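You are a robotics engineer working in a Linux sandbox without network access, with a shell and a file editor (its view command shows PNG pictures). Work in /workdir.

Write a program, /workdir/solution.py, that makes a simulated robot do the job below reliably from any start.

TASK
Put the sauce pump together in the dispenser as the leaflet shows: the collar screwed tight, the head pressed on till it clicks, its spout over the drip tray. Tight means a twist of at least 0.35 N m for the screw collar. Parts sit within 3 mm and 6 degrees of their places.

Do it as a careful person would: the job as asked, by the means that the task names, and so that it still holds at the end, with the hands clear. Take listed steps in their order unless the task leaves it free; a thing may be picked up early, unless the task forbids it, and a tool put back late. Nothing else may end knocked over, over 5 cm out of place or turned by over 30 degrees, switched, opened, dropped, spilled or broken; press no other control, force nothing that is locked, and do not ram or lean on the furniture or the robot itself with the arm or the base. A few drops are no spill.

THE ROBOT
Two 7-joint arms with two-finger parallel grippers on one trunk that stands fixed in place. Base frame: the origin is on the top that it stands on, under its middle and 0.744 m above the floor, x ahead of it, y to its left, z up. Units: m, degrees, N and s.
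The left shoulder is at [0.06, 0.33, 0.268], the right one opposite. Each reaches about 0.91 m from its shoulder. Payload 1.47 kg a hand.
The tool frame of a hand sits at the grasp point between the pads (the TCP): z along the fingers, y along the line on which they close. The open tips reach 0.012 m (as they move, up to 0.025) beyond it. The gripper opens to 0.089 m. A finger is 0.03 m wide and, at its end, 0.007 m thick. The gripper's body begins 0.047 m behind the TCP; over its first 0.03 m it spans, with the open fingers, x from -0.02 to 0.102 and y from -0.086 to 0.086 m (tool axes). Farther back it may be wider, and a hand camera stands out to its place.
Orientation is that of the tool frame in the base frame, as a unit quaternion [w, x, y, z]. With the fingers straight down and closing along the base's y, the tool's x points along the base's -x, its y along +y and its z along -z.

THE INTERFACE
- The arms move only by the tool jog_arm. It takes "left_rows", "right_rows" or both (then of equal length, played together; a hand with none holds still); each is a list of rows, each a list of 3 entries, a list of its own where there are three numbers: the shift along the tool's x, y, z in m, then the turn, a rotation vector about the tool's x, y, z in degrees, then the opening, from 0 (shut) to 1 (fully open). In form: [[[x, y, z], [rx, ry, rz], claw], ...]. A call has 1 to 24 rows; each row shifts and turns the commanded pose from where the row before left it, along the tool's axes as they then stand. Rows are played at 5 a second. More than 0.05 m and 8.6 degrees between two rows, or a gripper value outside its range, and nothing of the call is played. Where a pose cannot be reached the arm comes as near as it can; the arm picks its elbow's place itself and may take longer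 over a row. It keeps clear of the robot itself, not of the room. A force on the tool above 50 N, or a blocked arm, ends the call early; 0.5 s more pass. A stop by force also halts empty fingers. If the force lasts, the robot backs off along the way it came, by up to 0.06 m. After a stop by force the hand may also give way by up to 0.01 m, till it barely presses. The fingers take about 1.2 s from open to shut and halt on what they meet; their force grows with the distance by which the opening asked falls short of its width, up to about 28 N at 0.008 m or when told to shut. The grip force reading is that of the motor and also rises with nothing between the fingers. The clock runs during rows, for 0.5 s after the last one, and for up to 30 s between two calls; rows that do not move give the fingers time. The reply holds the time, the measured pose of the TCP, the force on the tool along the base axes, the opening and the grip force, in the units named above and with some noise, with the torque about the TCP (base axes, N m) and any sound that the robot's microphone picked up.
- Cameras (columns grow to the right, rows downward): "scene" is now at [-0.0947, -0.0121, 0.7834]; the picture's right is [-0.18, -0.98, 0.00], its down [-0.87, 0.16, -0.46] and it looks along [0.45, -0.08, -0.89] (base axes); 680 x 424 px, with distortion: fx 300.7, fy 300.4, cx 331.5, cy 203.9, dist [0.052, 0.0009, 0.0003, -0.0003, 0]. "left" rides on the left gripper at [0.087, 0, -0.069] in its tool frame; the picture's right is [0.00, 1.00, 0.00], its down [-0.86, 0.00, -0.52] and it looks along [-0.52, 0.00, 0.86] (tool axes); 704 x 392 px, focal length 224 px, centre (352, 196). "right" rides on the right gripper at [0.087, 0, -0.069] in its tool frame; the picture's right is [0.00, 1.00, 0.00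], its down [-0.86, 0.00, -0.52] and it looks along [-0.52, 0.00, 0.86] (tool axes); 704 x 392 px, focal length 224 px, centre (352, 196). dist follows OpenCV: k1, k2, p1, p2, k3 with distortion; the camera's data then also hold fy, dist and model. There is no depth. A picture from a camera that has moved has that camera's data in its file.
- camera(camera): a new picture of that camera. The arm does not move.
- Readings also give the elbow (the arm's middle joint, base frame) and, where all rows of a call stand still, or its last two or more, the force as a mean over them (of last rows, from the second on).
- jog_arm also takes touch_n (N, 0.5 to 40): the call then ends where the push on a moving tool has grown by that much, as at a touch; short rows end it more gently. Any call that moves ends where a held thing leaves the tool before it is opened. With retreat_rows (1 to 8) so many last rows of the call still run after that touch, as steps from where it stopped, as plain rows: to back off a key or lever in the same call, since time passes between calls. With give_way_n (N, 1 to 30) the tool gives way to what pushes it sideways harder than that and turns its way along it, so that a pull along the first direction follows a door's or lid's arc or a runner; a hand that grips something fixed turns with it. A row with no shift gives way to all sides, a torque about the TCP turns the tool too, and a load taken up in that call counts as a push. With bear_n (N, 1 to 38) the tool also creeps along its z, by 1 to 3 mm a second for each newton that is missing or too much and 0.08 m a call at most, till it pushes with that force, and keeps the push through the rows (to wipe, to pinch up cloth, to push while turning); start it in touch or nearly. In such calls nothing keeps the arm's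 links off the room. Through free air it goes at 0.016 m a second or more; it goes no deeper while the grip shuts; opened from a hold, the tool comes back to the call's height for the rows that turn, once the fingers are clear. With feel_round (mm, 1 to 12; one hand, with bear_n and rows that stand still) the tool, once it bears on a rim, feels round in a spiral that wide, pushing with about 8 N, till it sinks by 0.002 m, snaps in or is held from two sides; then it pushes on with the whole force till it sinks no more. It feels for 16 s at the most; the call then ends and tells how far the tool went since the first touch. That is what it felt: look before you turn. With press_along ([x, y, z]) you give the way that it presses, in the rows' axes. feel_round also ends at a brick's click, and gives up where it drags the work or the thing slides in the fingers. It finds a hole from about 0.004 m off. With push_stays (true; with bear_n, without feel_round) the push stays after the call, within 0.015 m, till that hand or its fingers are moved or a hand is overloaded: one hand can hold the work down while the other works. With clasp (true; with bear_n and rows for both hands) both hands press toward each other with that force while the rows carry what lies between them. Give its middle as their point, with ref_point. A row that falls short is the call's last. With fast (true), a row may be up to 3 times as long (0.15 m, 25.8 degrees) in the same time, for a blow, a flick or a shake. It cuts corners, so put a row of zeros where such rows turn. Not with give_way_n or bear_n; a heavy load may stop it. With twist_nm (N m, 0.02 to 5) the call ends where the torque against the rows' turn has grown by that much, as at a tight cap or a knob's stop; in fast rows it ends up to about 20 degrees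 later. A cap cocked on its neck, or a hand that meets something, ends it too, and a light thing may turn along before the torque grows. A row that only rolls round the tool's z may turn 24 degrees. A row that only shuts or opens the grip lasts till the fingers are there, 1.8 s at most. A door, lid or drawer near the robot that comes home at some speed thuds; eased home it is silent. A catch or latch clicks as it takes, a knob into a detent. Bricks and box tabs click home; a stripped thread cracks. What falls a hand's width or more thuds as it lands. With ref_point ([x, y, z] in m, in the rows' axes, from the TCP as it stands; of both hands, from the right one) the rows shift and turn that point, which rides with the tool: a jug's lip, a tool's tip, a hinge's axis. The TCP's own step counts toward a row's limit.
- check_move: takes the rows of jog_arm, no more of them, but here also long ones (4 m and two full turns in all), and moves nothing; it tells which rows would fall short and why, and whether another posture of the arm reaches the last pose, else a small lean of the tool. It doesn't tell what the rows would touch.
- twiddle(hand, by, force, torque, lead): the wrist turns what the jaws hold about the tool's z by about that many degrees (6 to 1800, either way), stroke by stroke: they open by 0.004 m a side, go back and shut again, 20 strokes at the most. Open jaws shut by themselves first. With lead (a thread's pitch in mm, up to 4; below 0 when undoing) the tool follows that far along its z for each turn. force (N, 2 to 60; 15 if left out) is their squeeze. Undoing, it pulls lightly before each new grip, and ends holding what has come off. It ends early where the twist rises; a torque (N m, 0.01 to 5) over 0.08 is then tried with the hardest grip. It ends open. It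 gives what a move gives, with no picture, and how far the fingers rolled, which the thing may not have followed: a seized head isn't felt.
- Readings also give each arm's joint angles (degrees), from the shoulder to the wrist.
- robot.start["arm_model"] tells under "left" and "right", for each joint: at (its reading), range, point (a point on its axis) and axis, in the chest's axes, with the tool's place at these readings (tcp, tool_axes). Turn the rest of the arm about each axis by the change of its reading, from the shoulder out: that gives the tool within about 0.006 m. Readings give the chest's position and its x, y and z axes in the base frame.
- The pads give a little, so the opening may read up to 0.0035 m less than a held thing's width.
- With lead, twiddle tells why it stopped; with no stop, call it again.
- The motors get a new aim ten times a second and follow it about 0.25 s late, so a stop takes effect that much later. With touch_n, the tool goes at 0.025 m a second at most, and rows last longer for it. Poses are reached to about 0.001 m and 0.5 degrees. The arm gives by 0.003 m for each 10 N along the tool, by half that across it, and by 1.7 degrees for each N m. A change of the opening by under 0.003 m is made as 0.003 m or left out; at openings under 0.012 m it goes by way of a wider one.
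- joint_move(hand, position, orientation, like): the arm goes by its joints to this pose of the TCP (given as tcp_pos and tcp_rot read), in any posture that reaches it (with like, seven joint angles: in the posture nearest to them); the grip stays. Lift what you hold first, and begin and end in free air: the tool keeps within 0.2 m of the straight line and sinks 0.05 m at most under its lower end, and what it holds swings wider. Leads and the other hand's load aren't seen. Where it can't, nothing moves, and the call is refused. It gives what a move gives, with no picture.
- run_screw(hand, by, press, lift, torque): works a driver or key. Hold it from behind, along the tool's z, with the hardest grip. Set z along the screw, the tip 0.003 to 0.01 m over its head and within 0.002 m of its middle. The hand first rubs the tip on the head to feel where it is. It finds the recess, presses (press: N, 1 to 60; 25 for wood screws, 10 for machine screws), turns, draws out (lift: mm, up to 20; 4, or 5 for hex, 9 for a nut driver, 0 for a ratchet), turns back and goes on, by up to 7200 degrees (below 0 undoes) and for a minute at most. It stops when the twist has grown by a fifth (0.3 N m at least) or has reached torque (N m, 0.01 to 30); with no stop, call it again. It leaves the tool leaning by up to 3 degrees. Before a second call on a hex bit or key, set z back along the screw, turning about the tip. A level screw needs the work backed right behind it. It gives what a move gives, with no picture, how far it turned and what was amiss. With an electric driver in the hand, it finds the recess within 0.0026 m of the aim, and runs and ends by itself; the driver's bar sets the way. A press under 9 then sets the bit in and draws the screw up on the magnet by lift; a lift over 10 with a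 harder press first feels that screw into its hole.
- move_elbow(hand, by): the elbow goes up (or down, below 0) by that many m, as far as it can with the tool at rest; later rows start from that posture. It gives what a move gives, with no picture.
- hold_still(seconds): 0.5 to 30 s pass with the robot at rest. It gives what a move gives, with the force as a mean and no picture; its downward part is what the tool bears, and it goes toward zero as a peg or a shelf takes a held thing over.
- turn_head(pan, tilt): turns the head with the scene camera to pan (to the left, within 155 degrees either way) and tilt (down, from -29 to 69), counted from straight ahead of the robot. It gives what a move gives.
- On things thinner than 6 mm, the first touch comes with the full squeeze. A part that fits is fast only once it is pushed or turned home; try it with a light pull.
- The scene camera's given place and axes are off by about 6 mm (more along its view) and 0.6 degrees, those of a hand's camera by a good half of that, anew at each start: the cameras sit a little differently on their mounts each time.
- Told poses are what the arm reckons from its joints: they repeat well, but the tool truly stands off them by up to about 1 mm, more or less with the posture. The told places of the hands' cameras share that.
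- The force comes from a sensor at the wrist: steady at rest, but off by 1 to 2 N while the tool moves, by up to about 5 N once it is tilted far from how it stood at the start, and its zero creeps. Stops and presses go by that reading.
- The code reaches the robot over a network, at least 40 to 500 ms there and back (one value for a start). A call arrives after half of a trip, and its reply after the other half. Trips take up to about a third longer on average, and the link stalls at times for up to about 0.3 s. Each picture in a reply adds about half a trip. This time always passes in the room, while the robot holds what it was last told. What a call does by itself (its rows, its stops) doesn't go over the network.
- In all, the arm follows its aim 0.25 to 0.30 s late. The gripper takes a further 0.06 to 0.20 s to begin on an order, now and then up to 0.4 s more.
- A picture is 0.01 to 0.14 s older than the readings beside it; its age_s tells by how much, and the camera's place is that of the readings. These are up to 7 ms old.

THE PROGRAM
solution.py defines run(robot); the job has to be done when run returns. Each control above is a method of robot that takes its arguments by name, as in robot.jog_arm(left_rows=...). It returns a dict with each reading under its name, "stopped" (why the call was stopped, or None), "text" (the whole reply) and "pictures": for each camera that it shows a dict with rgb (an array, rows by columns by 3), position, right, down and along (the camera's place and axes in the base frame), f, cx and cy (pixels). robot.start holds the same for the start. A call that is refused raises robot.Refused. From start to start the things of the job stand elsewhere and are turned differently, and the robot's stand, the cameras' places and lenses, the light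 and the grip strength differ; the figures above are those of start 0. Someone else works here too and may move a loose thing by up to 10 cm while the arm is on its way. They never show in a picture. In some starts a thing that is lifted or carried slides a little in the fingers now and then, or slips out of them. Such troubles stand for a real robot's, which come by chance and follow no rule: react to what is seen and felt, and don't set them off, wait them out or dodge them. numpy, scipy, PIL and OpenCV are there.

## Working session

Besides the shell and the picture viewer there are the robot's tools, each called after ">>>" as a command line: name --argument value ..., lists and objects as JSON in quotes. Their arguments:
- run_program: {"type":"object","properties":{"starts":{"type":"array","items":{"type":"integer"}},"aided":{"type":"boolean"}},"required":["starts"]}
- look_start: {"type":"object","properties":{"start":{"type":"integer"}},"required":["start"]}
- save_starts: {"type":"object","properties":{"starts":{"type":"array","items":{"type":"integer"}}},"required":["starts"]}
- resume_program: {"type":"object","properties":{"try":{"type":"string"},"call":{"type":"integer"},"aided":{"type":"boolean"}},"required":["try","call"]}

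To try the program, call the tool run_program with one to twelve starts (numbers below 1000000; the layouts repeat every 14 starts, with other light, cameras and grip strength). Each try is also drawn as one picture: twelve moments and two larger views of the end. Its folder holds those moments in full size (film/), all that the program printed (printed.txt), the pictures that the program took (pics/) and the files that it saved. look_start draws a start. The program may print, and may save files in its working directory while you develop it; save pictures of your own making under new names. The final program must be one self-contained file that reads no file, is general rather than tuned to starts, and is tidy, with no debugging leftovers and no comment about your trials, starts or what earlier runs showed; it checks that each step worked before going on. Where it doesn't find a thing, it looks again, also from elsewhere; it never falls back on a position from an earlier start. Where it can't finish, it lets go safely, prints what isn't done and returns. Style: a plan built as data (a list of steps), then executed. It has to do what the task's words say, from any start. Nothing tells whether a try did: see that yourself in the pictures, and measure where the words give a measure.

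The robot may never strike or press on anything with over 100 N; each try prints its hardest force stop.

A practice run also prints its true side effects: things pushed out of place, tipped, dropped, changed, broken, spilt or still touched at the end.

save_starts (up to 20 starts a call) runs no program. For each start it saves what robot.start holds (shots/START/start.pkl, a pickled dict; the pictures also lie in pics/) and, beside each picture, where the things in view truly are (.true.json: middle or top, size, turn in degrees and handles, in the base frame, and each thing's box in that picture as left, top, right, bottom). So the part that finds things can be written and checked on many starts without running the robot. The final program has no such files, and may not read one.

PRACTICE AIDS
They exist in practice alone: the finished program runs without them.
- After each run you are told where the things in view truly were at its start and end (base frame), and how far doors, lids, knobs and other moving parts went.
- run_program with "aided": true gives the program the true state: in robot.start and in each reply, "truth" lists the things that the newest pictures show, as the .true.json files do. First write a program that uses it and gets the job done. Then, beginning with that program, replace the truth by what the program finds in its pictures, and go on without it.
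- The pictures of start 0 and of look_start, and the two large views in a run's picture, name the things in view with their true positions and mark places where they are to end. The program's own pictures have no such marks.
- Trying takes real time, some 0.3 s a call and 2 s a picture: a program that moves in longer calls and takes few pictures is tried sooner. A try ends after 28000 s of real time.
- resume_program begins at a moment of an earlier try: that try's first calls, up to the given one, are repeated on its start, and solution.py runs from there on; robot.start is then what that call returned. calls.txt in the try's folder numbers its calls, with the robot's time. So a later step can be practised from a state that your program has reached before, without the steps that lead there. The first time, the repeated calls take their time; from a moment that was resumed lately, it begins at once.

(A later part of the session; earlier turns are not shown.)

```bash
cd /workdir && cat src/75_survey.py && cat dev/build.py && cat dev/tail_common.py
```

```text
# ---------------------------------------------------------------- looking round

LOOK_HEIGHT = 0.21
MOST_VIEWS = 16


def sharpness(distance):
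    """How surely a hand camera would show the smallest part from a distance."""
    return np.clip((0.52 - distance) / 0.2, 0, 1)


def unblocked(room, eye, points, balls):
    """Which points neither the furniture nor the robot's balls hide from the eye."""
    rays, middles = points - eye, balls[:, :3] - eye
    along = np.clip(unit(rays) @ middles.T, 0, np.linalg.norm(rays, axis=1)[:, None])
    free = (unit(rays)[:, None] * along[..., None] - middles) ** 2 @ np.ones(3) > balls[:, 3] ** 2
    return free.all(1) & ~np.any([thing.hides(points, eye) for thing in room.furniture], axis=0)


def plan_lookouts(rig):
    """Gives each hand the postures from which it can safely look down on the counter."""
    places = shift(rig.room.cells(0.08) + LOOK_HEIGHT * Z)
    poses = (places[:, None] @ turn(Z, span(0, 315, 45)) @ DOWN).reshape(-1, 4, 4)
    for hand in rig.hands:
        postures, _ = hand.postures(poses, swings=[0])
        spare = hand.room_to_spare(postures, FULL_OPENING, level=rig.room.clutter, alone=True)
        apart = np.linalg.norm((hand.tool(postures)[:, :3, 3] - hand.other.base)[:, :2], axis=1)
        hand.lookouts = postures[(spare.min(1) > ROUTE_MARGIN) & (apart > 0.25)
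                                 & (hand.strain(postures) < 0.5)]


def best_lookouts(hand, points, worth, earlier):
    """The hand's lookouts with their merit: what they show of the points, from a new side."""
    cameras = hand.tool(hand.lookouts) @ hand.mount.pose
    x, y, z = np.moveaxis(carry(inverse(cameras), points), -1, 0)
    framed = (abs(x) < 1.3 * z) & (abs(y + 0.1 * z) < 0.66 * z)
    gains = worth * framed * sharpness(np.sqrt(x * x + y * y + z * z))
    gains /= (1 + sweep(hand.lookouts, hand.posture) / 250 + hand.misgiving(hand.lookouts))[:, None]
    for view in earlier:
        change = np.linalg.norm((cameras - view.pose)[:, :3] @ (0, 0.1, 0, 1), axis=1)
        gains *= np.minimum(change / 0.12, 1)[:, None]
    found = []
    for k in np.argsort(-gains.sum(1))[:120]:
        near, posture = gains[k] > 0, hand.lookouts[k]
        free = unblocked(hand.rig.room, cameras[k, :3, 3], points[near], hand.blinds(posture))
        found.append((gains[k, near] @ free, hand, posture))
    return found


def look_at(hands, points, worth, earlier):
    """Takes the best new view of the points that one of the hands can get to."""
    options = [entry for hand in hands for entry in best_lookouts(hand, points, worth, earlier)]
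    for _, hand, posture in sorted(options, key=lambda entry: -entry[0])[:24:4]:
        try:
            hand.visit(posture)
            return hand.look()
        except Setback as setback:
            print(f"Going to look: {setback}.")
    raise Setback("no hand can get to a place to look from")


def calibrate(hand):
    """Finds the camera's true place from the fingers and from views of the dispenser."""
    room, views = hand.rig.room, []
    points = carry(room.dispenser.pose, np.vstack([SCREWS + 0.004 * Z, circle(0.113, 0.06, 8)]))
    for _ in range(3):
        views.append(look_at([hand], points, 1, views))
        if len(views) == 1:
            centre_on_fingers(views[0])
            room.dispenser, _ = refit(room.dispenser, views)
        room.dispenser = align(room.dispenser, views, slack(.01, .01, .01, rz=2), calibrate=True)
        for view in views:
            view.uncover()
        log("   calibrate", hand.name, fmt(inverse(NOMINAL) @ hand.mount.pose), fmt(room.dispenser.pose), support(room.dispenser, views))  #dbg
    return views


def survey(rig, wanted, centre, spread, views):
    """Looks round, nearer the centre first, until the wanted parts are found."""
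    room, guesses = rig.room, []
    cells = room.cells(0.03, border=0.015) + 0.012 * Z
    for _ in range(MOST_VIEWS):
        if views:
            guesses = recognise(room, views, wanted)
            wanted = wanted - set(room.loose)
            if not wanted:
                return
        points = np.vstack([cells, *(thing.middle for thing in guesses)])
        worth = np.exp(-np.linalg.norm(points - centre, axis=1) / spread)
        guessed = np.arange(len(points)) >= len(cells)
        worth[guessed] = 0.1 * worth.sum()
        for view in views:
            seen = view.shows(points) * sharpness(np.linalg.norm(points - view.eye, axis=1))
            worth *= 1 - np.where(guessed, 0.6, 0.95) * seen
        views.append(look_at(rig.hands, points, worth, views))
    room.loose.update({thing.shape: thing for thing in guesses})  # each gets a close look before it is taken
    if wanted - set(room.loose):
        raise Setback("I cannot find the " + ", ".join(shape.name for shape in wanted - set(room.loose)))
import glob,sys,re
def text(debug=True):
    parts=[]
    for f in sorted(glob.glob('/workdir/src/*.py')):
        L=open(f).read().rstrip('\n').split('\n')
        if not debug: L=[l for l in L if not l.rstrip().endswith('#dbg')]
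        parts.append('\n'.join(L))
    return '\n\n\n'.join(parts)+'\n'
if __name__=='__main__':
    mode=sys.argv[1] if len(sys.argv)>1 else 'dev'
    if mode=='final': open('/workdir/solution.py','w').write(text(False))
    else:
        t=text(True); open('/workdir/dev/sol.py','w').write(t)
        if mode!='lib': open('/workdir/solution.py','w').write(t+'\n\n'+open('/workdir/dev/tail_common.py').read()+'\n'+open('/workdir/dev/tail_%s.py'%mode).read())
import pickle, time
np.set_printoptions(precision=4, suppress=True, linewidth=200)
NOMINAL=frame(Rotation.from_matrix(np.array([[0,1,0],[-0.8563,0,-0.5165],[-0.5165,0,0.8563]]).T).as_matrix(),[0.087,0,-0.069])
def fmt(T): return (T[:3,3]*1000).round(1).tolist(),Rotation.from_matrix(T[:3,:3]).as_rotvec(degrees=True).round(2).tolist()
COUNT=[0]; TAG=['']; TRUTH={}
def state(rig):
    r=rig.room
    return dict(dispenser=r.dispenser.pose.copy(),leaflet=r.leaflet and r.leaflet.pose.copy(),stand=r.stand and r.stand.pose.copy(),loose={k.name:t.pose.copy() for k,t in r.loose.items()},fitted={k.name:t.copy() for k,t in r.fitted.items()},mounts={h.name:h.mount.pose.copy() for h in rig.hands},bases=[h.base for h in rig.hands])
def record(hand, view, reply):
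    pic=dict(reply['pictures'][hand.name]); pic['png']=cv2.imencode('.png',pic.pop('rgb'))[1]
    for t in reply.get('truth',[]): TRUTH[t['name']]=t
    pickle.dump(dict(pic=pic,hand=hand.name,carrier=view.carrier,balls=view.balls,width=view.width,truth=reply.get('truth'),tag=TAG[0],load=hand.load and (hand.load.shape.name,hand.load.pose.copy()),state=state(hand.rig),time=hand.rig.reply['time']),open('v%03d.pkl'%COUNT[0],'wb'))
    log('   picture',COUNT[0],hand.name,TAG[0],'t=%.0f'%hand.rig.reply['time'],'cpu=%.0f'%time.process_time())
    COUNT[0]+=1
_print=print
def log(*a):
    with open('log.txt','a') as f: _print(*a,file=f)
def print(*a):
    _print(*a); log('>>',*a)
NAMES={'pump barrel':BARREL,'valve ball':BALL,'pump spring':SPRING,'pump plunger':PLUNGER,'portion ring':RING,'screw collar':COLLAR,'pump head':HEAD}
def wrong(thing, pose=np.eye(4)):
    for n,t in TRUTH.items():
        if NAMES.get(n) is thing.shape:
            c=thing.corners; lo,hi=thing.shape.corners.min(0),thing.shape.corners.max(0); mid=carry(thing.pose,((lo+hi)/2)[None])[0]
            if thing.shape is HEAD: mid=carry(thing.pose,np.array([[.0345,0,.0145]]))[0]
            return 'err',((mid-t['centre'])@pose[:3,:3]*1000).round(1).tolist(),'lean %.1f/%s'%(lean(thing.pose),t['tilt']),'yaw %.0f'%wrap(heading(thing.pose[:3,0])-t['yaw']+90) if thing.shape is HEAD else ''
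def begin(robot):
    rig=Rig(robot); view=rig.overview()
    dispenser,s=find_dispenser(view)
    room=rig.room=Room(dispenser,[h.base for h in rig.hands])
    room.leaflet,s=find_leaflet(room,[view]); room.stand,s=find_stand(room,[view])
    plan_lookouts(rig); views=[]; TAG[0]='survey'
    for h in rig.hands: views+=calibrate(h)
    room.leaflet,a=refit(room.leaflet,views,pallor); room.stand,b=refit(room.stand,views); log('furniture',a,b)
    survey(rig,set(PARTS),room.dispenser.middle,0.3,views)
    for t in room.loose.values(): log('found',t.shape.name,wrong(t))
    return rig
def resumed(robot,d,f='end.pkl',load=None):
    s=int(d.split('start')[-1]); import os
    D=pickle.load(open(f'/workdir/{d}/start.pkl' if os.path.exists(f'/workdir/{d}/start.pkl') else f'/workdir/shots/{s}/start.pkl','rb'))
    class R: pass
    r=R(); r.start=D; rig=Rig(r); rig.robot=robot; rig.call('hold_still',seconds=0.5)
    S=pickle.load(open(f'/workdir/{d}/{f}','rb')); V=S; S=S.get('state',S); B={s.name:s for s in PARTS}
    room=rig.room=Room(Thing(DISPENSER,S['dispenser']),S['bases']); room.leaflet=Thing(LEAFLET,S['leaflet']); room.stand=Thing(STAND,S['stand'])
    room.loose={B[k]:Thing(B[k],v) for k,v in S['loose'].items()}; room.fitted={B[k]:v for k,v in S["fitted"].items()}
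    for h in rig.hands:
        h.mount.pose=S['mounts'][h.name]; h.claw=min(1,h.width/FULL_OPENING); h.perch=h.pose[:3,3]
        if V.get('load') and V['hand']==h.name: h.load=Thing(B[V['load'][0]],V['load'][1]); h.claw=0
    plan_lookouts(rig)
    return rig
def keep_start(robot):
    pickle.dump({**robot.start,'pictures':{k:{a:b for a,b in p.items() if a!='rgb'} for k,p in robot.start['pictures'].items()}},open('start.pkl','wb'))
def keep_state(rig,n):
    pickle.dump(state(rig),open('end.pkl','wb')); pickle.dump(state(rig),open('s%02d.pkl'%n,'wb'))
PROBE=[lambda h:'']
def probe_head(hand):
    r=hand.rig.robot.camera(camera=hand.name)
    return [(t['tilt'],t['centre'][2]) for t in r['truth'] if t['name']=='pump head']
```

```bash
cd /workdir && cat src/00_head.py src/60_motion.py src/50_room.py
```

```text
"""Puts the sauce pump together in its dispenser, in the order of the leaflet.

The scene camera finds the dispenser and the furniture.  The hand cameras, calibrated
on their own fingers, find the parts and check every step.  Each part is fetched by
the arm and with the grasp that keep clear of everything both where it lies and at
the dispenser.  Lengths are in m, angles in degrees, poses are 4 x 4 matrices.
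"""
import itertools
from dataclasses import dataclass, replace
from functools import cached_property, lru_cache

import cv2
import numpy as np
from scipy.sparse.csgraph import dijkstra
from scipy.spatial import ConvexHull
from scipy.spatial.transform import Rotation


class Setback(Exception):
    """Something did not work this time and may be tried again."""

# ---------------------------------------------------------------- moving the hands

ROUTE_MARGIN = 0.02
JOINT_LEVERS = np.array([1, 1, 0.7, 0.7, 0.5, 0.4, 0.2])  # how much each joint sweeps


def sweep(one, other):
    return np.linalg.norm((one - other) * JOINT_LEVERS, axis=-1)


def between(one, other, step):
    return np.linspace(one, other, int(np.ceil(sweep(one, other) / step)) + 1)


def upright_postures(rolls):
    """A lattice of postures with the tool pointing down."""
    base, shoulder, elbow, roll = grid(span(-160, 160, 20), span(-50, 30, 20), span(50, 130, 20), rolls).T
    wrist = 180 - shoulder - elbow
    return np.c_[base, shoulder, 0 * base, elbow, 0 * base, wrist, roll][wrist < 150]


class Hand(Arm):
    """One arm with its gripper and camera."""

    def __init__(self, rig, name):
        start = rig.reply
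        super().__init__(start["arm_model"][name], np.array(start["chest position"]))
        self.rig, self.name = rig, name
        self.claw = min(1.0, self.width / FULL_OPENING)
        self.load = None  # the part that is held, in the tool frame
        self.errand = None  # the errand on which it was taken
        self.grip = 0.0  # the opening at which it was gripped
        self.perch = self.pose[:3, 3]  # where the hand last was in free air
        self.mount = Mount(inverse(self.pose) @ told_pose(start["pictures"][name]))
        self.shunned = []  # postures that the arm could not be brought to
        self.lookouts = np.zeros((0, 7))  # postures for looking at the counter

    def reading(self, key):
        return np.array(self.rig.reply[f"{self.name}_{key}"], float)

    @property
    def posture(self):
        return self.reading("joint angles")

    @property
    def width(self):
        return float(self.reading("gripper_width"))

    @property
    def pose(self):
        rotation = Rotation.from_quat(np.roll(self.reading("tcp_rot"), -1))
        return frame(rotation.as_matrix(), self.reading("tcp_pos"))

    @property
    def bulk(self):
        return self.balls(self.posture, self.width)[0]

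    @property
    def other(self):
        return next(hand for hand in self.rig.hands if hand is not self)

    def room_to_spare(self, postures, width, load=None, level=None, alone=False):
        """For each posture and ball, the gap beyond its margin to the nearest obstacle.

        Given a level, the hand has to stay that far above the counter.  Alone, the other
        arm is taken to have made way.
        """
        room = self.rig.room
        carried = filling(load.shape) if load else np.zeros((0, 4))
        if load:
            carried[:, :3] = carry(load.pose, carried[:, :3])
        balls, links, margins = self.balls(postures, width, carried)
        gap = room.distance(balls[..., :3]) - balls[..., 3]
        height = balls[..., 2] - balls[..., 3] - room.top
        if level is None:
            height[:, margins <= FINGER_MARGIN] = 1
        height[:, links > 3] -= level or 0
        robot = np.vstack([MAST_BALLS, HEAD_BALL, self.other.column if alone else self.other.bulk])
        robot[robot[:, 2] > 0.2, 3] += 0.012  # the robot itself refuses to come nearer
        gap = np.minimum.reduce([gap, height, gaps(balls, robot)])
        for far, near in ((links == TOOL, links <= 3), ((links > 4) & (links < TOOL), links <= 2)):
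            gap[:, far] = np.minimum(gap[:, far], gaps(balls[:, far], balls[:, near]))
        return (gap - margins)[:, links > 1]

    def cost(self, postures, width, **conditions):
        """How awkward and how cramped postures are; infinite where they would touch."""
        spare = self.room_to_spare(postures, width, alone=True, **conditions)
        cramp = np.sqrt(np.exp(-np.maximum(spare, 0) / 0.005).sum(1))
        cost = self.strain(postures) + cramp + 5 * self.misgiving(postures)
        return np.where(spare.min(1) > 0, cost, np.inf)

    def misgiving(self, postures):
        """How near postures are to those that have failed."""
        return sum((np.exp(-sweep(postures, failed) / 15) for failed in self.shunned),
                   np.zeros(len(postures)))

    def approaches(self, poses, lift, width):
        """For each tool pose, the cost of coming down the lift to it, and the posture to start in."""
        postures, which = self.postures(poses)
        costs = np.zeros(len(which))
        for share in (0, 0.2, 0.5, 1):
            if len(which):
                postures, reached = self.solve(shift(share * lift) @ poses[which], postures, rounds=5)
                costs += np.where(reached, self.cost(postures, width), np.inf) / 4
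                postures, which, costs = (a[np.isfinite(costs)] for a in (postures, which, costs))
        best, starts = np.full(len(poses), np.inf), np.zeros((len(poses), 7))
        order = np.argsort(-costs)
        best[which[order]], starts[which[order]] = costs[order], postures[order]
        return best, starts

    def route(self, goal):
        """Postures that lead to the goal with straight, free ways between them."""
        ends = np.array([self.posture, goal])
        level = 0.07 if self.load else self.rig.room.clutter

        def spare(postures):
            return self.room_to_spare(postures, self.width, self.load, level).min(1)

        def free(postures):
            allowed = at_ends - 0.003 + 0.0004 * sweep(postures[:, None], ends)
            return spare(postures) >= np.minimum(allowed.min(1), ROUTE_MARGIN)

        def passable(one, other):
            return free(between(one, other, 2)).all()

        at_ends = spare(ends)
        if passable(*ends):
            return [goal]
        steps = grid((-.08, 0, .08), (-.08, 0, .08), (0.03, 0.1, 0.2))
        nearby = [self.solve(shift(steps) @ self.tool(end), np.tile(end, (len(steps), 1)))[0]
                  for end in ends]
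        nodes = np.vstack([*nearby, upright_postures(np.r_[ends[:, 6], -120, 0, 120])])
        nodes = nodes[np.isfinite(self.strain(nodes)) & (self.misgiving(nodes) < 0.5)]
        nodes = np.vstack([ends, nodes[free(nodes)]])
        lengths = sweep(nodes[:, None], nodes) + 5
        close = lengths <= np.sort(lengths)[:, min(30, len(nodes) - 1), None]
        close[:2] = True
        lengths *= close | close.T
        proven = set()
        for _ in range(400):
            total, before = dijkstra(lengths ** 1.3, indices=1, return_predecessors=True)
            if not np.isfinite(total[0]):
                break
            path = [0]
            while path[-1] != 1:
                path.append(before[path[-1]])
            for a, b in set(zip(path, path[1:])) - proven:
                if not passable(nodes[a], nodes[b]):
                    lengths[a, b] = lengths[b, a] = 0
                    break
                proven.add((a, b))
            else:
                for k in reversed(range(1, len(path) - 1)):
                    if passable(nodes[path[k - 1]], nodes[path[k + 1]]):
                        del path[k]
                return nodes[path[1:]]
        self.shunned.append(goal)
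        raise Setback(f"there is no free way for the {self.name} arm")

    def act(self, control, **arguments):
        """Works a control; tells why it stopped early, if it did, and notices a lost load."""
        stopped = self.rig.call(control, **arguments)
        if control == "joint_move":
            self.perch = self.pose[:3, 3]
        if self.load and ("left the tool" in (stopped or "") or self.width < 0.6 * self.grip - 0.002):
            lost, self.load = self.load.moved(self.pose), None
            self.rig.room.lost[lost.shape] = lost.middle
            log("   lost at", lost.middle, stopped, self.width)  #dbg
            raise Setback(f"the {lost.shape.name} has slipped out of the fingers")
        return stopped

    def back_off(self):
        """Goes back up to where the hand last was in free air."""
        way = self.perch - self.pose[:3, 3]
        if way[2] > 0.008:
            self.glide(shift(way if np.linalg.norm(way[:2]) > 0.015 else way * Z) @ self.pose)

    def travel(self, goal):
        """Goes to a posture through free air."""
        self.back_off()
        for corner in self.route(goal):
            for posture in between(self.posture, corner, 40)[1:]:
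                pose = self.tool(posture)
                quaternion = np.roll(Rotation.from_matrix(pose[:3, :3]).as_quat(), 1)
                stopped = self.act("joint_move", hand=self.name, position=pose[:3, 3].tolist(),
                                   orientation=quaternion.tolist(), like=posture.tolist())
                log("   travel", self.name, posture.round(), (self.posture - posture).round(1), stopped)  #dbg
                if stopped:
                    self.shunned.append(posture)
                    raise Setback(f"the {self.name} arm was stopped on its way: {stopped}")

    def make_way(self, postures, width):
        """Moves aside, if need be, for the other arm to go through the given postures."""
        other = self.other
        self.back_off()
        way = np.vstack([between(a, b, 15) for a, b in zip([other.posture, *postures], postures)])
        ends = np.vstack(other.balls(postures, width)[0])
        taken = np.vstack([*other.balls(way, width)[0], ends, ends - (0, 0, 0.06, 0)])
        taken = taken[np.unique(np.rint(taken / 0.03), axis=0, return_index=True)[1]]
        options = np.vstack([self.posture, upright_postures([np.clip(self.posture[6], -140, 140)])])
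        options = options[np.r_[True, np.isfinite(self.strain(options[1:]))]]
        balls, links, _ = self.balls(options, self.width)
        apart = np.array([gaps(entry[links > 0], taken) for entry in balls])
        spare = self.room_to_spare(options, self.width, level=0.25).min(1)
        cost = np.exp(-np.maximum(apart, -0.02) / 0.025).sum(1) + 0.01 * sweep(options, self.posture)
        cost[1:] += np.where(spare[1:] > ROUTE_MARGIN, 0.5, np.inf)
        tried = set()
        for choice in np.argsort(cost):
            if choice == 0:
                return
            if options[choice, 0] // 60 not in tried:
                tried.add(options[choice, 0] // 60)
                try:
                    return self.travel(options[choice])
                except Setback as setback:
                    print(f"Parking the {self.name} arm: {setback}.")

    def visit(self, *postures):
        """Goes to the first of the postures, once the other arm has made way for all of them."""
        self.back_off()
        self.other.make_way(np.array(postures), self.width)
        self.travel(postures[0])

    def play(self, motions, **stops):
        """Moves the tool by steps given in its own frame; tells why it stopped early, if it did."""
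        rows = [[motion[:3, 3].tolist(),
                 Rotation.from_matrix(motion[:3, :3]).as_rotvec(degrees=True).tolist(), self.claw]
                for motion in motions]
        for first in range(0, len(rows), 24):
            stopped = self.act("jog_arm", **{f"{self.name}_rows": rows[first:first + 24]}, **stops)
            if stopped:
                return stopped
        return None

    def glide(self, goal, pace=0.025, **stops):
        """Moves the tool in a straight line, by pace a row; tells why it stopped early, if it did."""
        motion = inverse(self.pose) @ goal
        step = np.r_[motion[:3, 3], Rotation.from_matrix(motion[:3, :3]).as_rotvec()]
        count = int(max(np.linalg.norm(step[:3]) / pace, np.linalg.norm(step[3:]) / 0.1)) + 1
        poses = [twist(step * k / count) for k in range(count + 1)]
        stopped = self.play([inverse(a) @ b for a, b in zip(poses, poses[1:])], **stops)
        log("   glide", (step[:3] * 1000).round(1), "off", ((self.pose - goal)[:3, 3] * 1000).round(1), Rotation.from_matrix(self.pose[:3, :3] @ goal[:3, :3].T).as_rotvec(degrees=True).round(1), "F", self.reading("force"), "q", self.posture.round(), (stopped or "")[:60], self.rig.reply.get("heard", ""))  #dbg
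        return stopped

    def rise(self, height, pace=0.025):
        return self.glide(shift(height * Z) @ self.pose, pace)

    def open_to(self, width):
        """Sets the opening, letting go of any load; at none the fingers grip."""
        self.claw, self.load = min(1.0, width / FULL_OPENING), None
        self.play([np.eye(4)])

    def blinds(self, posture):
        """The balls of the robot that may block the hand's camera in a posture."""
        balls = np.vstack([MAST_BALLS, self.other.bulk, self.balls(posture, self.width)[0]])
        balls[:, 3] += np.where(balls[:, 3] > 0.005, 0.006, 0.0007)
        eye = (self.tool(posture) @ self.mount.pose)[:3, 3]
        return balls[np.linalg.norm(balls[:, :3] - eye, axis=1) > 0.045]

    def look(self):
        """A picture from the hand's camera, once the arm is at rest."""
        self.play([np.eye(4)])
        reply = self.rig.robot.camera(camera=self.name)
        view = View(reply["pictures"][self.name], self.pose, self.mount, self.blinds(self.posture),
                    self.width)
        record(self, view, reply)  #dbg
        return view


class Rig:
    """The robot, its last reply, and what it has learnt of the room."""

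    def __init__(self, robot):
        self.robot, self.reply = robot, robot.start
        self.hands = [Hand(self, name) for name in ("left", "right")]
        self.room = None
        self.clicked = False  # whether something was heard to snap home

    def call(self, control, **arguments):
        """Works a control; tells why it stopped early, if it did."""
        try:
            self.reply = getattr(self.robot, control)(**arguments)
        except self.robot.Refused as refusal:
            return f"refused: {refusal}"
        if self.reply.get("heard"): log("   HEARD", self.reply["heard"])  #dbg
        self.clicked |= any(sound in str(self.reply.get("heard")) for sound in ("snap", "click"))
        return self.reply["stopped"]

    def overview(self):
        """A picture from the scene camera."""
        picture = self.robot.camera(camera="scene")["pictures"]["scene"]
        balls = np.vstack([MAST_BALLS[MAST_BALLS[:, 2] < 0.6], *(hand.bulk for hand in self.hands)])
        return View(picture, told_pose(picture), Mount(np.eye(4)), balls + (0, 0, 0, 0.008))
# ---------------------------------------------------------------- the room

CAN = Shape("can", DISPENSER.solids[2:], DISPENSER.rims)
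NEIGHBOURS_HEIGHT = 0.33
FURNITURE_BELIEF = 0.25


class Room:
    """What is known of the counter and of the things on it."""

    def __init__(self, dispenser, bases):
        self.dispenser = dispenser
        self.leaflet = self.stand = None
        self.footplates = [Thing(FOOTPLATE, shift(base)) for base in bases]
        self.loose = {}  # the parts on the counter
        self.fitted = {}  # the poses, in the dispenser's frame, of the parts that are in it
        self.lost = {}  # where parts that have gone missing were last
        self.views = []  # the close views taken so far

    @property
    def top(self):
        return self.dispenser.pose[2, 3] - 0.003

    @property
    def clutter(self):
        """How high above the counter a part may stand, seen or not."""
        return 0.008 + (PLUNGER if BARREL in self.fitted else BARREL).height

    @property
    def furniture(self):
        things = [self.dispenser, *self.footplates]
        things += [Thing(TENT, self.leaflet.pose)] if self.leaflet else []
        return things + ([self.stand] if self.stand else [])

    @property
    def pump(self):
        return [Thing(shape, self.dispenser.pose @ pose) for shape, pose in self.fitted.items()]

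    @property
    def things(self):
        return [*self.furniture, *self.pump, *self.loose.values()]

    def cells(self, step, border=0.0):
        """Points that cover the counter."""
        xs, ys = (span(low + border, high - border, step) for low, high in (DEPTH, LENGTH))
        return carry(self.dispenser.pose, grid(xs, ys, [-0.003]))

    def floor(self, point):
        """The height of what a small thing at this place would rest on."""
        heights = [self.top]
        for thing in self.furniture:
            for solid in thing.shape.solids:
                level = np.r_[thing.local(point)[:2], solid.middle[2]]
                if solid.colour == FLOOR and solid.distance(level) < 0:
                    heights.append(thing.pose[2, 3] + solid.corners[:, 2].max())
        return max(heights)

    def distance(self, points, skip=()):
        """Distance from the things, from the wall and from what may stand beyond the counter's ends."""
        x, y, z = np.moveaxis(self.dispenser.local(points), -1, 0)
        beyond = np.maximum(LENGTH[1] + 0.05 - abs(y), z - NEIGHBOURS_HEIGHT)
        distances = [thing.distance(points) for thing in self.things if thing.shape not in skip]
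        return np.min([x - DEPTH[0] - 0.012, beyond, *distances], axis=0)


def find_dispenser(view):
    """The best guess at the dispenser in a wide view, and its support."""
    tiles = [Thing(CAN, shift(place)) for place in grid(span(-.2, .9, .1), span(-.8, .8, .1), [0])]
    cans = [search([tile], [view], patch(0.048, 0.004)) for tile in tiles if view.shows(tile.middle)]
    fits = []
    for can, _ in sorted(cans, key=lambda entry: -entry[1])[:8]:
        turned = [Thing(DISPENSER, can.pose @ turn(Z, angle)) for angle in range(0, 360, 6)]
        dispenser, _ = search(turned, [view], patch(0.003, 0.003))
        dispenser = align(dispenser, [view], slack(.01, .01, .0003, rz=5))
        fits.append((dispenser, support(dispenser, [view])[0]))
    return likeliest(fits)


def find_leaflet(room, view):
    """The leaflet, as the pale card behind the dispenser, and its support."""
    behind = room.dispenser.pose @ shift((-0.28, 0, -0.003))
    turned = [Thing(LEAFLET, behind @ turn(Z, 90 + angle)) for angle in span(-40, 40, 2.5)]
    offsets = grid(span(-.15, .15, .0075), span(-.24, .24, .0075), [0]) @ behind[:3, :3].T
    return refit(search(turned, [view], offsets, pallor)[0], [view], pallor)


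def find_stand(room, view):
    """The drying stand, sought where the counter is bluest, and its support."""
    red, _, blue = np.moveaxis(np.log(view.tone + 0.1), 2, 0)
    places = room.cells(0.01, border=0.03)
    blueness, shown = view.read(1.5 * blue - red, places[:, None] + patch(0.02, 0.01) + 0.008 * Z)
    blueness = np.quantile(np.where(shown, blueness, np.median(blueness[shown])), 0.3, axis=1)
    offsets, fits = grid(span(-.1, .1, .004), span(-.024, .024, .004), [0]), []
    for _ in range(4):
        place = places[blueness.argmax()]
        blueness[np.linalg.norm(places - place, axis=1) < 0.09] = -np.inf
        stand, _ = likeliest(search([Thing(STAND, shift(place) @ turned)], [view], carry(turned, offsets))
                             for turned in turn(Z, span(0, 356, 4)))
        fits.append(refit(stand, [view]))
    return likeliest(fits)


def refit(thing, views, measure=support):
    """A piece of furniture fitted to the views from near its pose, and its support."""
    turned = [Thing(thing.shape, thing.pose @ turn(Z, angle)) for angle in span(-3, 3, 1)]
    thing, _ = search(turned, views, patch(0.03, 0.003), measure)
    thing = align(thing, views, slack(.003, .003, .001, rz=1))
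    return thing, measure(thing, views)[0]
```

```bash
cd /workdir && cat src/80_handling.py src/85_pump.py
```

```text
# ---------------------------------------------------------------- handling the parts

TOUCH = 4  # N


def carried(hand):
    return hand.load.moved(hand.pose)


def bring(hand, pose, pace=0.025, **stops):
    """Moves the held part in a straight line to a pose; tells why it stopped early, if it did."""
    return hand.glide(pose @ inverse(hand.load.pose), pace, **stops)


def size_up(hand, errand, views):
    """Takes a closer look at the part, and gives the pose in which to grasp it."""
    room, shape = hand.rig.room, errand.thing.shape
    views.append(hand.look())
    review(room, views, shape)
    if shape not in room.loose:
        raise Setback(f"the {shape.name} is not where it was")
    thing = room.loose[shape]
    if np.linalg.norm(thing.corners - errand.thing.corners, axis=1).max() > 0.012:
        raise Setback(f"the {shape.name} has moved")
    return thing.pose @ errand.grasp


def pick_up(errand):
    """Goes to the part, checks on it twice on the way down, grips it and lifts it."""
    hand, part = errand.hand, errand.part
    room, views = hand.rig.room, []
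    tips = carry(errand.thing.pose @ errand.grasp, fingers(part.opening).corners)
    depth = errand.thing.corners[:, 2].max() - tips[:, 2].min()
    room.loose[part.shape] = errand.thing
    hand.back_off()
    hand.open_to(part.opening)
    hand.visit(errand.departure, errand.arrival)
    grasp = size_up(hand, errand, views)
    hand.glide(shift(errand.lift * (depth + 0.015) / LIFT) @ grasp)
    grasp = size_up(hand, errand, views)
    hand.glide(shift(errand.lift * (depth + 0.004) / LIFT) @ grasp)
    hand.glide(grasp, touch_n=TOUCH)
    if hand.pose[2, 3] > grasp[2, 3] + 0.006:
        hand.shunned.append(errand.departure)
        raise Setback(f"the fingers met something on their way to the {part.shape.name}")
    hand.open_to(0)
    log("   gripped", part.shape.name, hand.width, hand.reading("grasp_force"), hand.reading("force"))  #dbg
    if abs(hand.width - part.width) > 0.004:
        hand.open_to(part.opening)
        hand.shunned.append(errand.departure)
        raise Setback(f"the fingers did not close on the {part.shape.name}")
    load = room.loose.pop(part.shape).moved(inverse(hand.pose))
    hand.load = load.moved(shift(-(load.middle @ Y) * Y))
    hand.errand, hand.grip = errand, hand.width
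    TAG[0] = "grip " + part.shape.name; hand.look()  #dbg
    bring(hand, shift(0.012 * unit(errand.lift)) @ carried(hand).pose, 0.006)
    bring(hand, shift(errand.lift * 0.88) @ carried(hand).pose)


def let_go(hand):
    """Opens the fingers and draws them back up, clear of the part."""
    hand.open_to(hand.errand.part.opening)
    hand.back_off()


def set_down(hand, place):
    """Puts the held part on the counter at the place below it."""
    room = hand.rig.room
    bring(hand, shift(0.012 * Z) @ place)
    bring(hand, shift(-0.01 * Z) @ place, 0.003, touch_n=TOUCH)
    room.loose[hand.load.shape] = settled(room, carried(hand))
    let_go(hand)


def fetch(rig, part):
    """Brings the part, upright, over the dispenser; gives the hand that holds it."""
    room = rig.room
    for _ in range(5):
        if part.shape not in room.loose:
            survey(rig, {part.shape}, room.lost.get(part.shape, room.dispenser.middle), 0.1, [])
        job = rig, part, room.loose[part.shape]
        direct = errand_to_pump(*job)
        errand = direct or errand_to_stand(*job) or errand_to_lay(*job) or errand_to_clear(*job)
        if errand is None:
            raise Setback(f"no hand can take the {part.shape.name} where it lies")
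        log("errand", errand.thing.shape.name, errand.hand.name, bool(direct), round(errand.cost, 1), "tilt", round(180 - lean(errand.grasp)), "lean", round(lean(errand.thing.pose)), errand.departure.round(), errand.arrival.round())  #dbg
        TAG[0] = "pick " + part.shape.name  #dbg
        pick_up(errand)
        errand.hand.travel(errand.arrival)
        if direct:
            return errand.hand
        set_down(errand.hand, errand.place)
    raise Setback(f"the {part.shape.name} cannot be brought to the dispenser")
# ---------------------------------------------------------------- working at the pump

NUDGES = np.vstack([IN_PLACE, circle(0, 0.0012, 4), carry(turn(Z, 45), circle(0, 0.0024, 4))])
PUSH_STEP = 0.002
YIELD = 0.0004  # m sideways for each N in a step, since the arm bends aside as it pushes
GRIPPED_PUSH, HARDEST_PUSH = 22, 42  # N
PITCH = 0.003
SNUG, TIGHT = 0.3, 0.55  # N m
HOVER = 0.05
LEEWAY = 0.0035  # how high a part may seem to stand when it is home
SHOWING = {BARREL: Shape("barrel", BARREL.solids[2:], BARREL.rims),
           PLUNGER: Shape("plunger", PLUNGER.solids[1:])}
# The parts that show only down the bore: circles (height, radius), the first bright, the rest dull.
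GLEAMS = {BALL: ((.0615, .003), (.056, .0068)), SPRING: ((.105, .0096), (.105, .0076), (.105, .0114))}
# The least gleam or likeness at which a part counts as seen on the pump.
LEAST_SIGN = {BARREL: .36, BALL: .18, SPRING: .05, PLUNGER: .22, COLLAR: .325, RING: .2, HEAD: .27}


def over_pump(room, height, spins=SPINS, aside=0.0):
    """Tool poses that point down at a height over the dispenser's plate."""
    return room.dispenser.pose @ shift(height * Z) @ DOWN @ turn(Z, spins) @ shift(-aside * X)


def take_stance(rig, poses, lift, width, dislike=0):
    """Brings the hand that is best placed to the top of the lift over one of the poses."""
    options = []
    for hand in rig.hands:
        costs, postures = hand.approaches(poses, lift * Z, width)
        costs += dislike + 0.02 * sweep(postures, hand.posture)
        options.append((costs.min(), hand, postures[costs.argmin()]))
    cost, hand, posture = min(options, key=lambda option: option[0])
    if not np.isfinite(cost):
        raise Setback("no hand can get over the pump")
    hand.back_off()
    hand.open_to(width)
    hand.visit(posture)
    return hand


def sight_dispenser(room, view, *screens):
    """Fits the dispenser to a close view, so that it stands right for the hand in this posture."""
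    view.cover([*screens, *room.pump], 0.001)
    before = room.dispenser  #dbg
    room.dispenser = align(room.dispenser, [view], slack(.002, .002, .001, rz=0.3))
    log("   dispenser", ((room.dispenser.middle - before.middle) * 1000).round(1), support(room.dispenser, [view]))  #dbg
    view.uncover()


def regard(hand):
    """Finds out from a picture how the part now sits in the fingers, and where the dispenser is."""
    TAG[0] = "hand " + hand.load.shape.name  #dbg
    view = hand.look()
    thing = carried(hand)
    log("   in hand", wrong(thing, hand.pose), hand.width)  #dbg
    sight_dispenser(hand.rig.room, view, thing)


def foot_height(hand):
    """How high over the dispenser's plate the held part's foot is."""
    return hand.rig.room.dispenser.local(carried(hand).pose[:3, 3])[2]


def on_axis(room, pose, height):
    """The pose, moved onto the pump's axis at a height."""
    return frame(pose[:3, :3], carry(room.dispenser.pose, height * Z[None])[0])


def lowest_foot(hand, part):
    """How low the part's foot can go before the fingertips near what is under them."""
    tips = carry(hand.pose, fingers(round(hand.width, 3)).corners)
    room_below = hand.rig.room.dispenser.local(tips)[:, 2].min() - part.ledge - 0.002
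    return foot_height(hand) - room_below


def sink(hand, start, goal):
    """Lowers the held part from a pose till its foot is at the goal or rests; yields where it scrapes."""
    plate, zero = hand.rig.room.dispenser.pose[2, 3], hand.reading("force")

    def at(height):
        return shift((plate + height - start[2, 3]) * Z) @ start

    for _ in range(10):
        stopped = bring(hand, at(max(goal, foot_height(hand) - 0.04)), touch_n=TOUCH)
        sideways = (hand.reading("force") - zero) * (1, 1, 0)
        if foot_height(hand) < goal + 0.0015 or (stopped and np.linalg.norm(sideways) < 1.5):
            return
        if stopped:
            start = shift(0.0007 * unit(sideways)) @ start
            bring(hand, at(foot_height(hand)))


def lower_in(hand, part):
    """Lowers the part along the pump's axis till it rests, nudging it if it catches on a rim."""
    for nudge in NUDGES:
        above = shift(nudge) @ on_axis(hand.rig.room, hand.errand.place, part.entry + 0.004)
        bring(hand, above, 0.015)
        goal = max(lowest_foot(hand, part), part.seat - 0.002)
        sink(hand, above, goal)
        log("   lowered to", round(foot_height(hand), 4), "of", goal, part.engaged)  #dbg
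        if foot_height(hand) < max(part.engaged, goal + 0.0015):
            return
        bring(hand, shift(0.004 * Z) @ carried(hand).pose)
    raise Setback(f"the {part.shape.name} does not go in")


def push_down(hand, part, way, hardest):
    """Pushes the part down that way to its seat, in small steps that yield sideways; then eases off."""
    rig, start, zero = hand.rig, hand.pose, hand.reading("force")
    asked, force, gone = np.zeros(3), np.zeros(3), 0.0
    for _ in range(int((way + 0.045) / PUSH_STEP)):
        drift = (hand.pose - start)[:3, 3]
        step = (YIELD * np.clip(force, -4, 4) - drift / 3) * (1, 1, 0) - PUSH_STEP * Z
        stopped = hand.play([shift(step @ start[:3, :3])])
        asked, force = asked + step, hand.reading("force") - zero
        before, gone = gone, start[2, 3] - hand.pose[2, 3]
        log("   push", (asked * 1000).round(1), round(gone, 4), "of", round(way, 4), force, hand.reading("ft_torque"), ((hand.pose - start)[:2, 3] * 1000).round(1), round(180 - lean(hand.pose), 1), stopped, PROBE[0](hand))  #dbg
        if stopped:
            return
        halted = gone > way - 0.002 and gone - before < 0.3 * PUSH_STEP
        if (rig.clicked if part.shape is HEAD else halted) or gone > way + 0.003 or force[2] > hardest:
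            break
    hand.play([shift(((hand.pose - start)[:3, 3] - asked) / 2 @ start[:3, :3])] * 2)


def gleam(room, view, circles):
    """How much brighter the view shows a good arc of the first circle in the bore than the others."""
    brightness = np.log(view.tone.mean(2) + 0.02)
    offsets = patch(0.0015, 0.0005)[:, None]
    bright, *dull = (view.read(brightness, carry(room.dispenser.pose, circle(*ring)) + offsets)[0]
                     for ring in circles)
    return np.quantile(bright - np.max(dull, axis=0), 0.75, axis=1).max()


def seen_on_pump(room, part, view):
    """The pose in the dispenser in which the view shows the part, if it does."""
    if part.shape in GLEAMS:
        contrast = gleam(room, view, GLEAMS[part.shape])
        log("   inspect", part.shape.name, round(contrast, 2), wrong(part.seated(room)))  #dbg
        return shift(part.seat * Z) if contrast > LEAST_SIGN[part.shape] else None
    yaws = span(0, 358, 2) if part.shape is HEAD else [0]
    things = [Thing(SHOWING.get(part.shape, part.shape), part.seated(room).pose @ turn(Z, yaw))
              for yaw in yaws]
    play = 0.005 if part.shape is HEAD else 0.001
    offsets = grid(span(-play, play, 0.001), span(-0.004, 0.016, 0.0005)) @ [view.pose[:3, 0], Z]
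    thing, score = search(things, [view], offsets, likeness)
    log("   inspect", part.shape.name, round(score, 2), fmt(inverse(part.seated(room).pose) @ thing.pose), wrong(Thing(part.shape, thing.pose)))  #dbg
    return inverse(room.dispenser.pose) @ thing.pose if score > LEAST_SIGN[part.shape] else None


def inspect(rig, part):
    """Looks whether and how the part sits on the pump; from other sides too if it does not seem home."""
    room, heights, dislike = rig.room, [], 0
    TAG[0] = "check " + part.shape.name  #dbg
    if part.shape in GLEAMS:
        poses = over_pump(room, 0.175, aside=0.087)  # the camera looks straight down the bore
    else:
        poses = over_pump(room, part.seat + part.shape.height + 0.06)
    for _ in range(3):
        hand = take_stance(rig, poses, 0.01, 0.06, dislike)
        view = hand.look()
        sight_dispenser(room, view)
        pose = seen_on_pump(room, part, view)
        if pose is not None:
            heights.append(pose[2, 3])
            room.fitted[part.shape] = frame(pose[:3, :3], np.mean(heights) * Z)
            if len(heights) > 1 or proud(room, part) <= LEEWAY:
                return
        dislike = dislike + 3 * np.exp(2 * poses[:, :3, 0] @ hand.pose[:3, 0])
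    if not heights and room.fitted.pop(part.shape, None) is not None:
        room.lost[part.shape] = room.dispenser.middle


def proud(room, part):
    """How far the part stands above its seat."""
    return room.fitted[part.shape][2, 3] - part.seat


def put_in(rig, part):
    """Fetches the part and lowers it into or onto the pump; a push fit is pushed home."""
    hand = fetch(rig, part)
    regard(hand)
    rig.clicked = False
    lower_in(hand, part)
    if part.shape in (PLUNGER, HEAD):
        push_down(hand, part, foot_height(hand) - part.seat, GRIPPED_PUSH)
    rig.room.fitted[part.shape] = shift(foot_height(hand) * Z)
    let_go(hand)


def grasp_on_pump(hand, height, depth):
    """Comes straight down over the pump till the tool is at a height; the last depth by touch."""
    room = hand.rig.room
    TAG[0] = "over pump"  #dbg
    sight_dispenser(room, hand.look())
    upright = turn(Z, heading(-hand.pose[:3, 0])) @ DOWN
    hand.glide(on_axis(room, upright, height + depth))
    hand.glide(on_axis(room, upright, height), touch_n=TOUCH)
    if room.dispenser.local(hand.pose[:3, 3])[2] > height + 0.004:
        raise Setback("the fingers met something over the pump")


def press_home(rig, part):
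    """Presses the part down to its seat with the tips of the shut fingers, and looks at it again."""
    room = rig.room
    home = part.seat + part.shape.height + fingertip(0)
    above = home + max(proud(room, part), 0) + 0.003
    hand = take_stance(rig, over_pump(room, above), HOVER, 0)
    grasp_on_pump(hand, above, 0.008)
    push_down(hand, part, room.dispenser.local(hand.pose[:3, 3])[2] - home, HARDEST_PUSH)
    inspect(rig, part)


def aim_spout(rig):
    """Turns the head on the pump till its spout is over the middle of the drip tray."""
    room, part = rig.room, PARTS[HEAD]
    askew = heading(room.fitted[HEAD][:3, 0])
    height = part.seat + HEAD.height - part.depth + fingertip(part.width)
    hand = take_stance(rig, over_pump(room, height, ACROSS_SPOUT - askew), HOVER, part.opening)
    grasp_on_pump(hand, height, part.depth + 0.004)
    hand.open_to(0)
    count = int(abs(askew) / 4) + 1
    hand.play([turn(Z, askew / count)] * count, twist_nm=SNUG)
    hand.open_to(part.opening)
    hand.back_off()


def longest_stroke(hand, poses, width):
    """The postures above the longest run of the poses through which the wrist alone can roll."""
    costs, postures = hand.approaches(poses, HOVER * Z, width)
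    usable = np.isfinite(costs) & (abs(postures[:, 6]) < 105)
    best = run = []
    for k in 2 * list(range(len(poses))):
        joined = run and usable[k] and sweep(postures[k], run[-1]) < 8
        run = run + [postures[k]] if joined else [postures[k]] * int(usable[k])
        best = max(best, run, key=len)
    return best


def twist_on(hand):
    """Turns the gripped collar on in small steps; tells whether it has become tight."""
    for _ in range(12):
        hand.play([turn(Z, 1.5)])
        log("   twist", hand.reading("ft_torque"))  #dbg
        if hand.reading("ft_torque")[2] > TIGHT:
            return True
    return False


def screw(hand, stroke, limit):
    """Turns the collar in strokes till the twist rises; tells how far it turned. Ends gripping."""
    rows, turned = int(abs(stroke) / 5), 0.0
    while True:
        hand.open_to(0)
        start = heading(hand.pose[:3, 0])
        stopped = hand.play([shift(PITCH * stroke / rows / 360 * Z) @ turn(Z, stroke / rows)] * rows,
                            twist_nm=SNUG if stroke > 0 else 3 * TIGHT)
        rolled = wrap(start - heading(hand.pose[:3, 0]) - stroke / 2) + stroke / 2
        turned += abs(rolled)
        log("   turned", round(turned), hand.rig.room.dispenser.local(hand.pose[:3, 3]), hand.posture.round(), hand.reading("force"), hand.reading("ft_torque"), stopped, hand.rig.reply.get("heard"))  #dbg
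        if (stopped and stroke > 0 and twist_on(hand)) or turned > limit:
            return turned
        hand.open_to(PARTS[COLLAR].opening)
        hand.play([turn(Z, -rolled / 12)] * 12)


def tighten(rig, part):
    """Screws the collar down till it takes the twist that is asked, and checks that it sits low."""
    room = rig.room
    way = max(proud(room, part), 0)
    height = part.seat + COLLAR.height - part.depth + fingertip(part.width)
    strokes = [(longest_stroke(hand, over_pump(room, height), part.opening), hand) for hand in rig.hands]
    strokes = [(postures, hand) for postures, hand in strokes if len(postures) > 2]
    if not strokes:
        raise Setback("no hand has room to turn the collar")
    postures, hand = max(strokes, key=lambda entry: min(len(entry[0]), 9)
                         - 0.02 * sweep(entry[0][0], entry[1].posture))
    stroke = SPINS[1] * (len(postures) - 1)
    log("   stroke", hand.name, stroke)  #dbg
    hand.back_off()
    hand.open_to(part.opening)
    hand.visit(*postures)
    grasp_on_pump(hand, height + way, part.depth + 0.004)
    needed = 360 * way / PITCH
    turned = screw(hand, stroke, needed + 450)
    tight = hand.reading("ft_torque")[2] > 0.8 * TIGHT
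    cocked = tight and turned < needed - 450
    if cocked:
        screw(hand, -max(min(stroke, turned), 15), turned + 45)
    hand.open_to(part.opening)
    hand.back_off()
    inspect(rig, part)
    if cocked or not tight or COLLAR not in room.fitted or proud(room, part) > LEEWAY:
        raise Setback("the collar has not come down tight")
```

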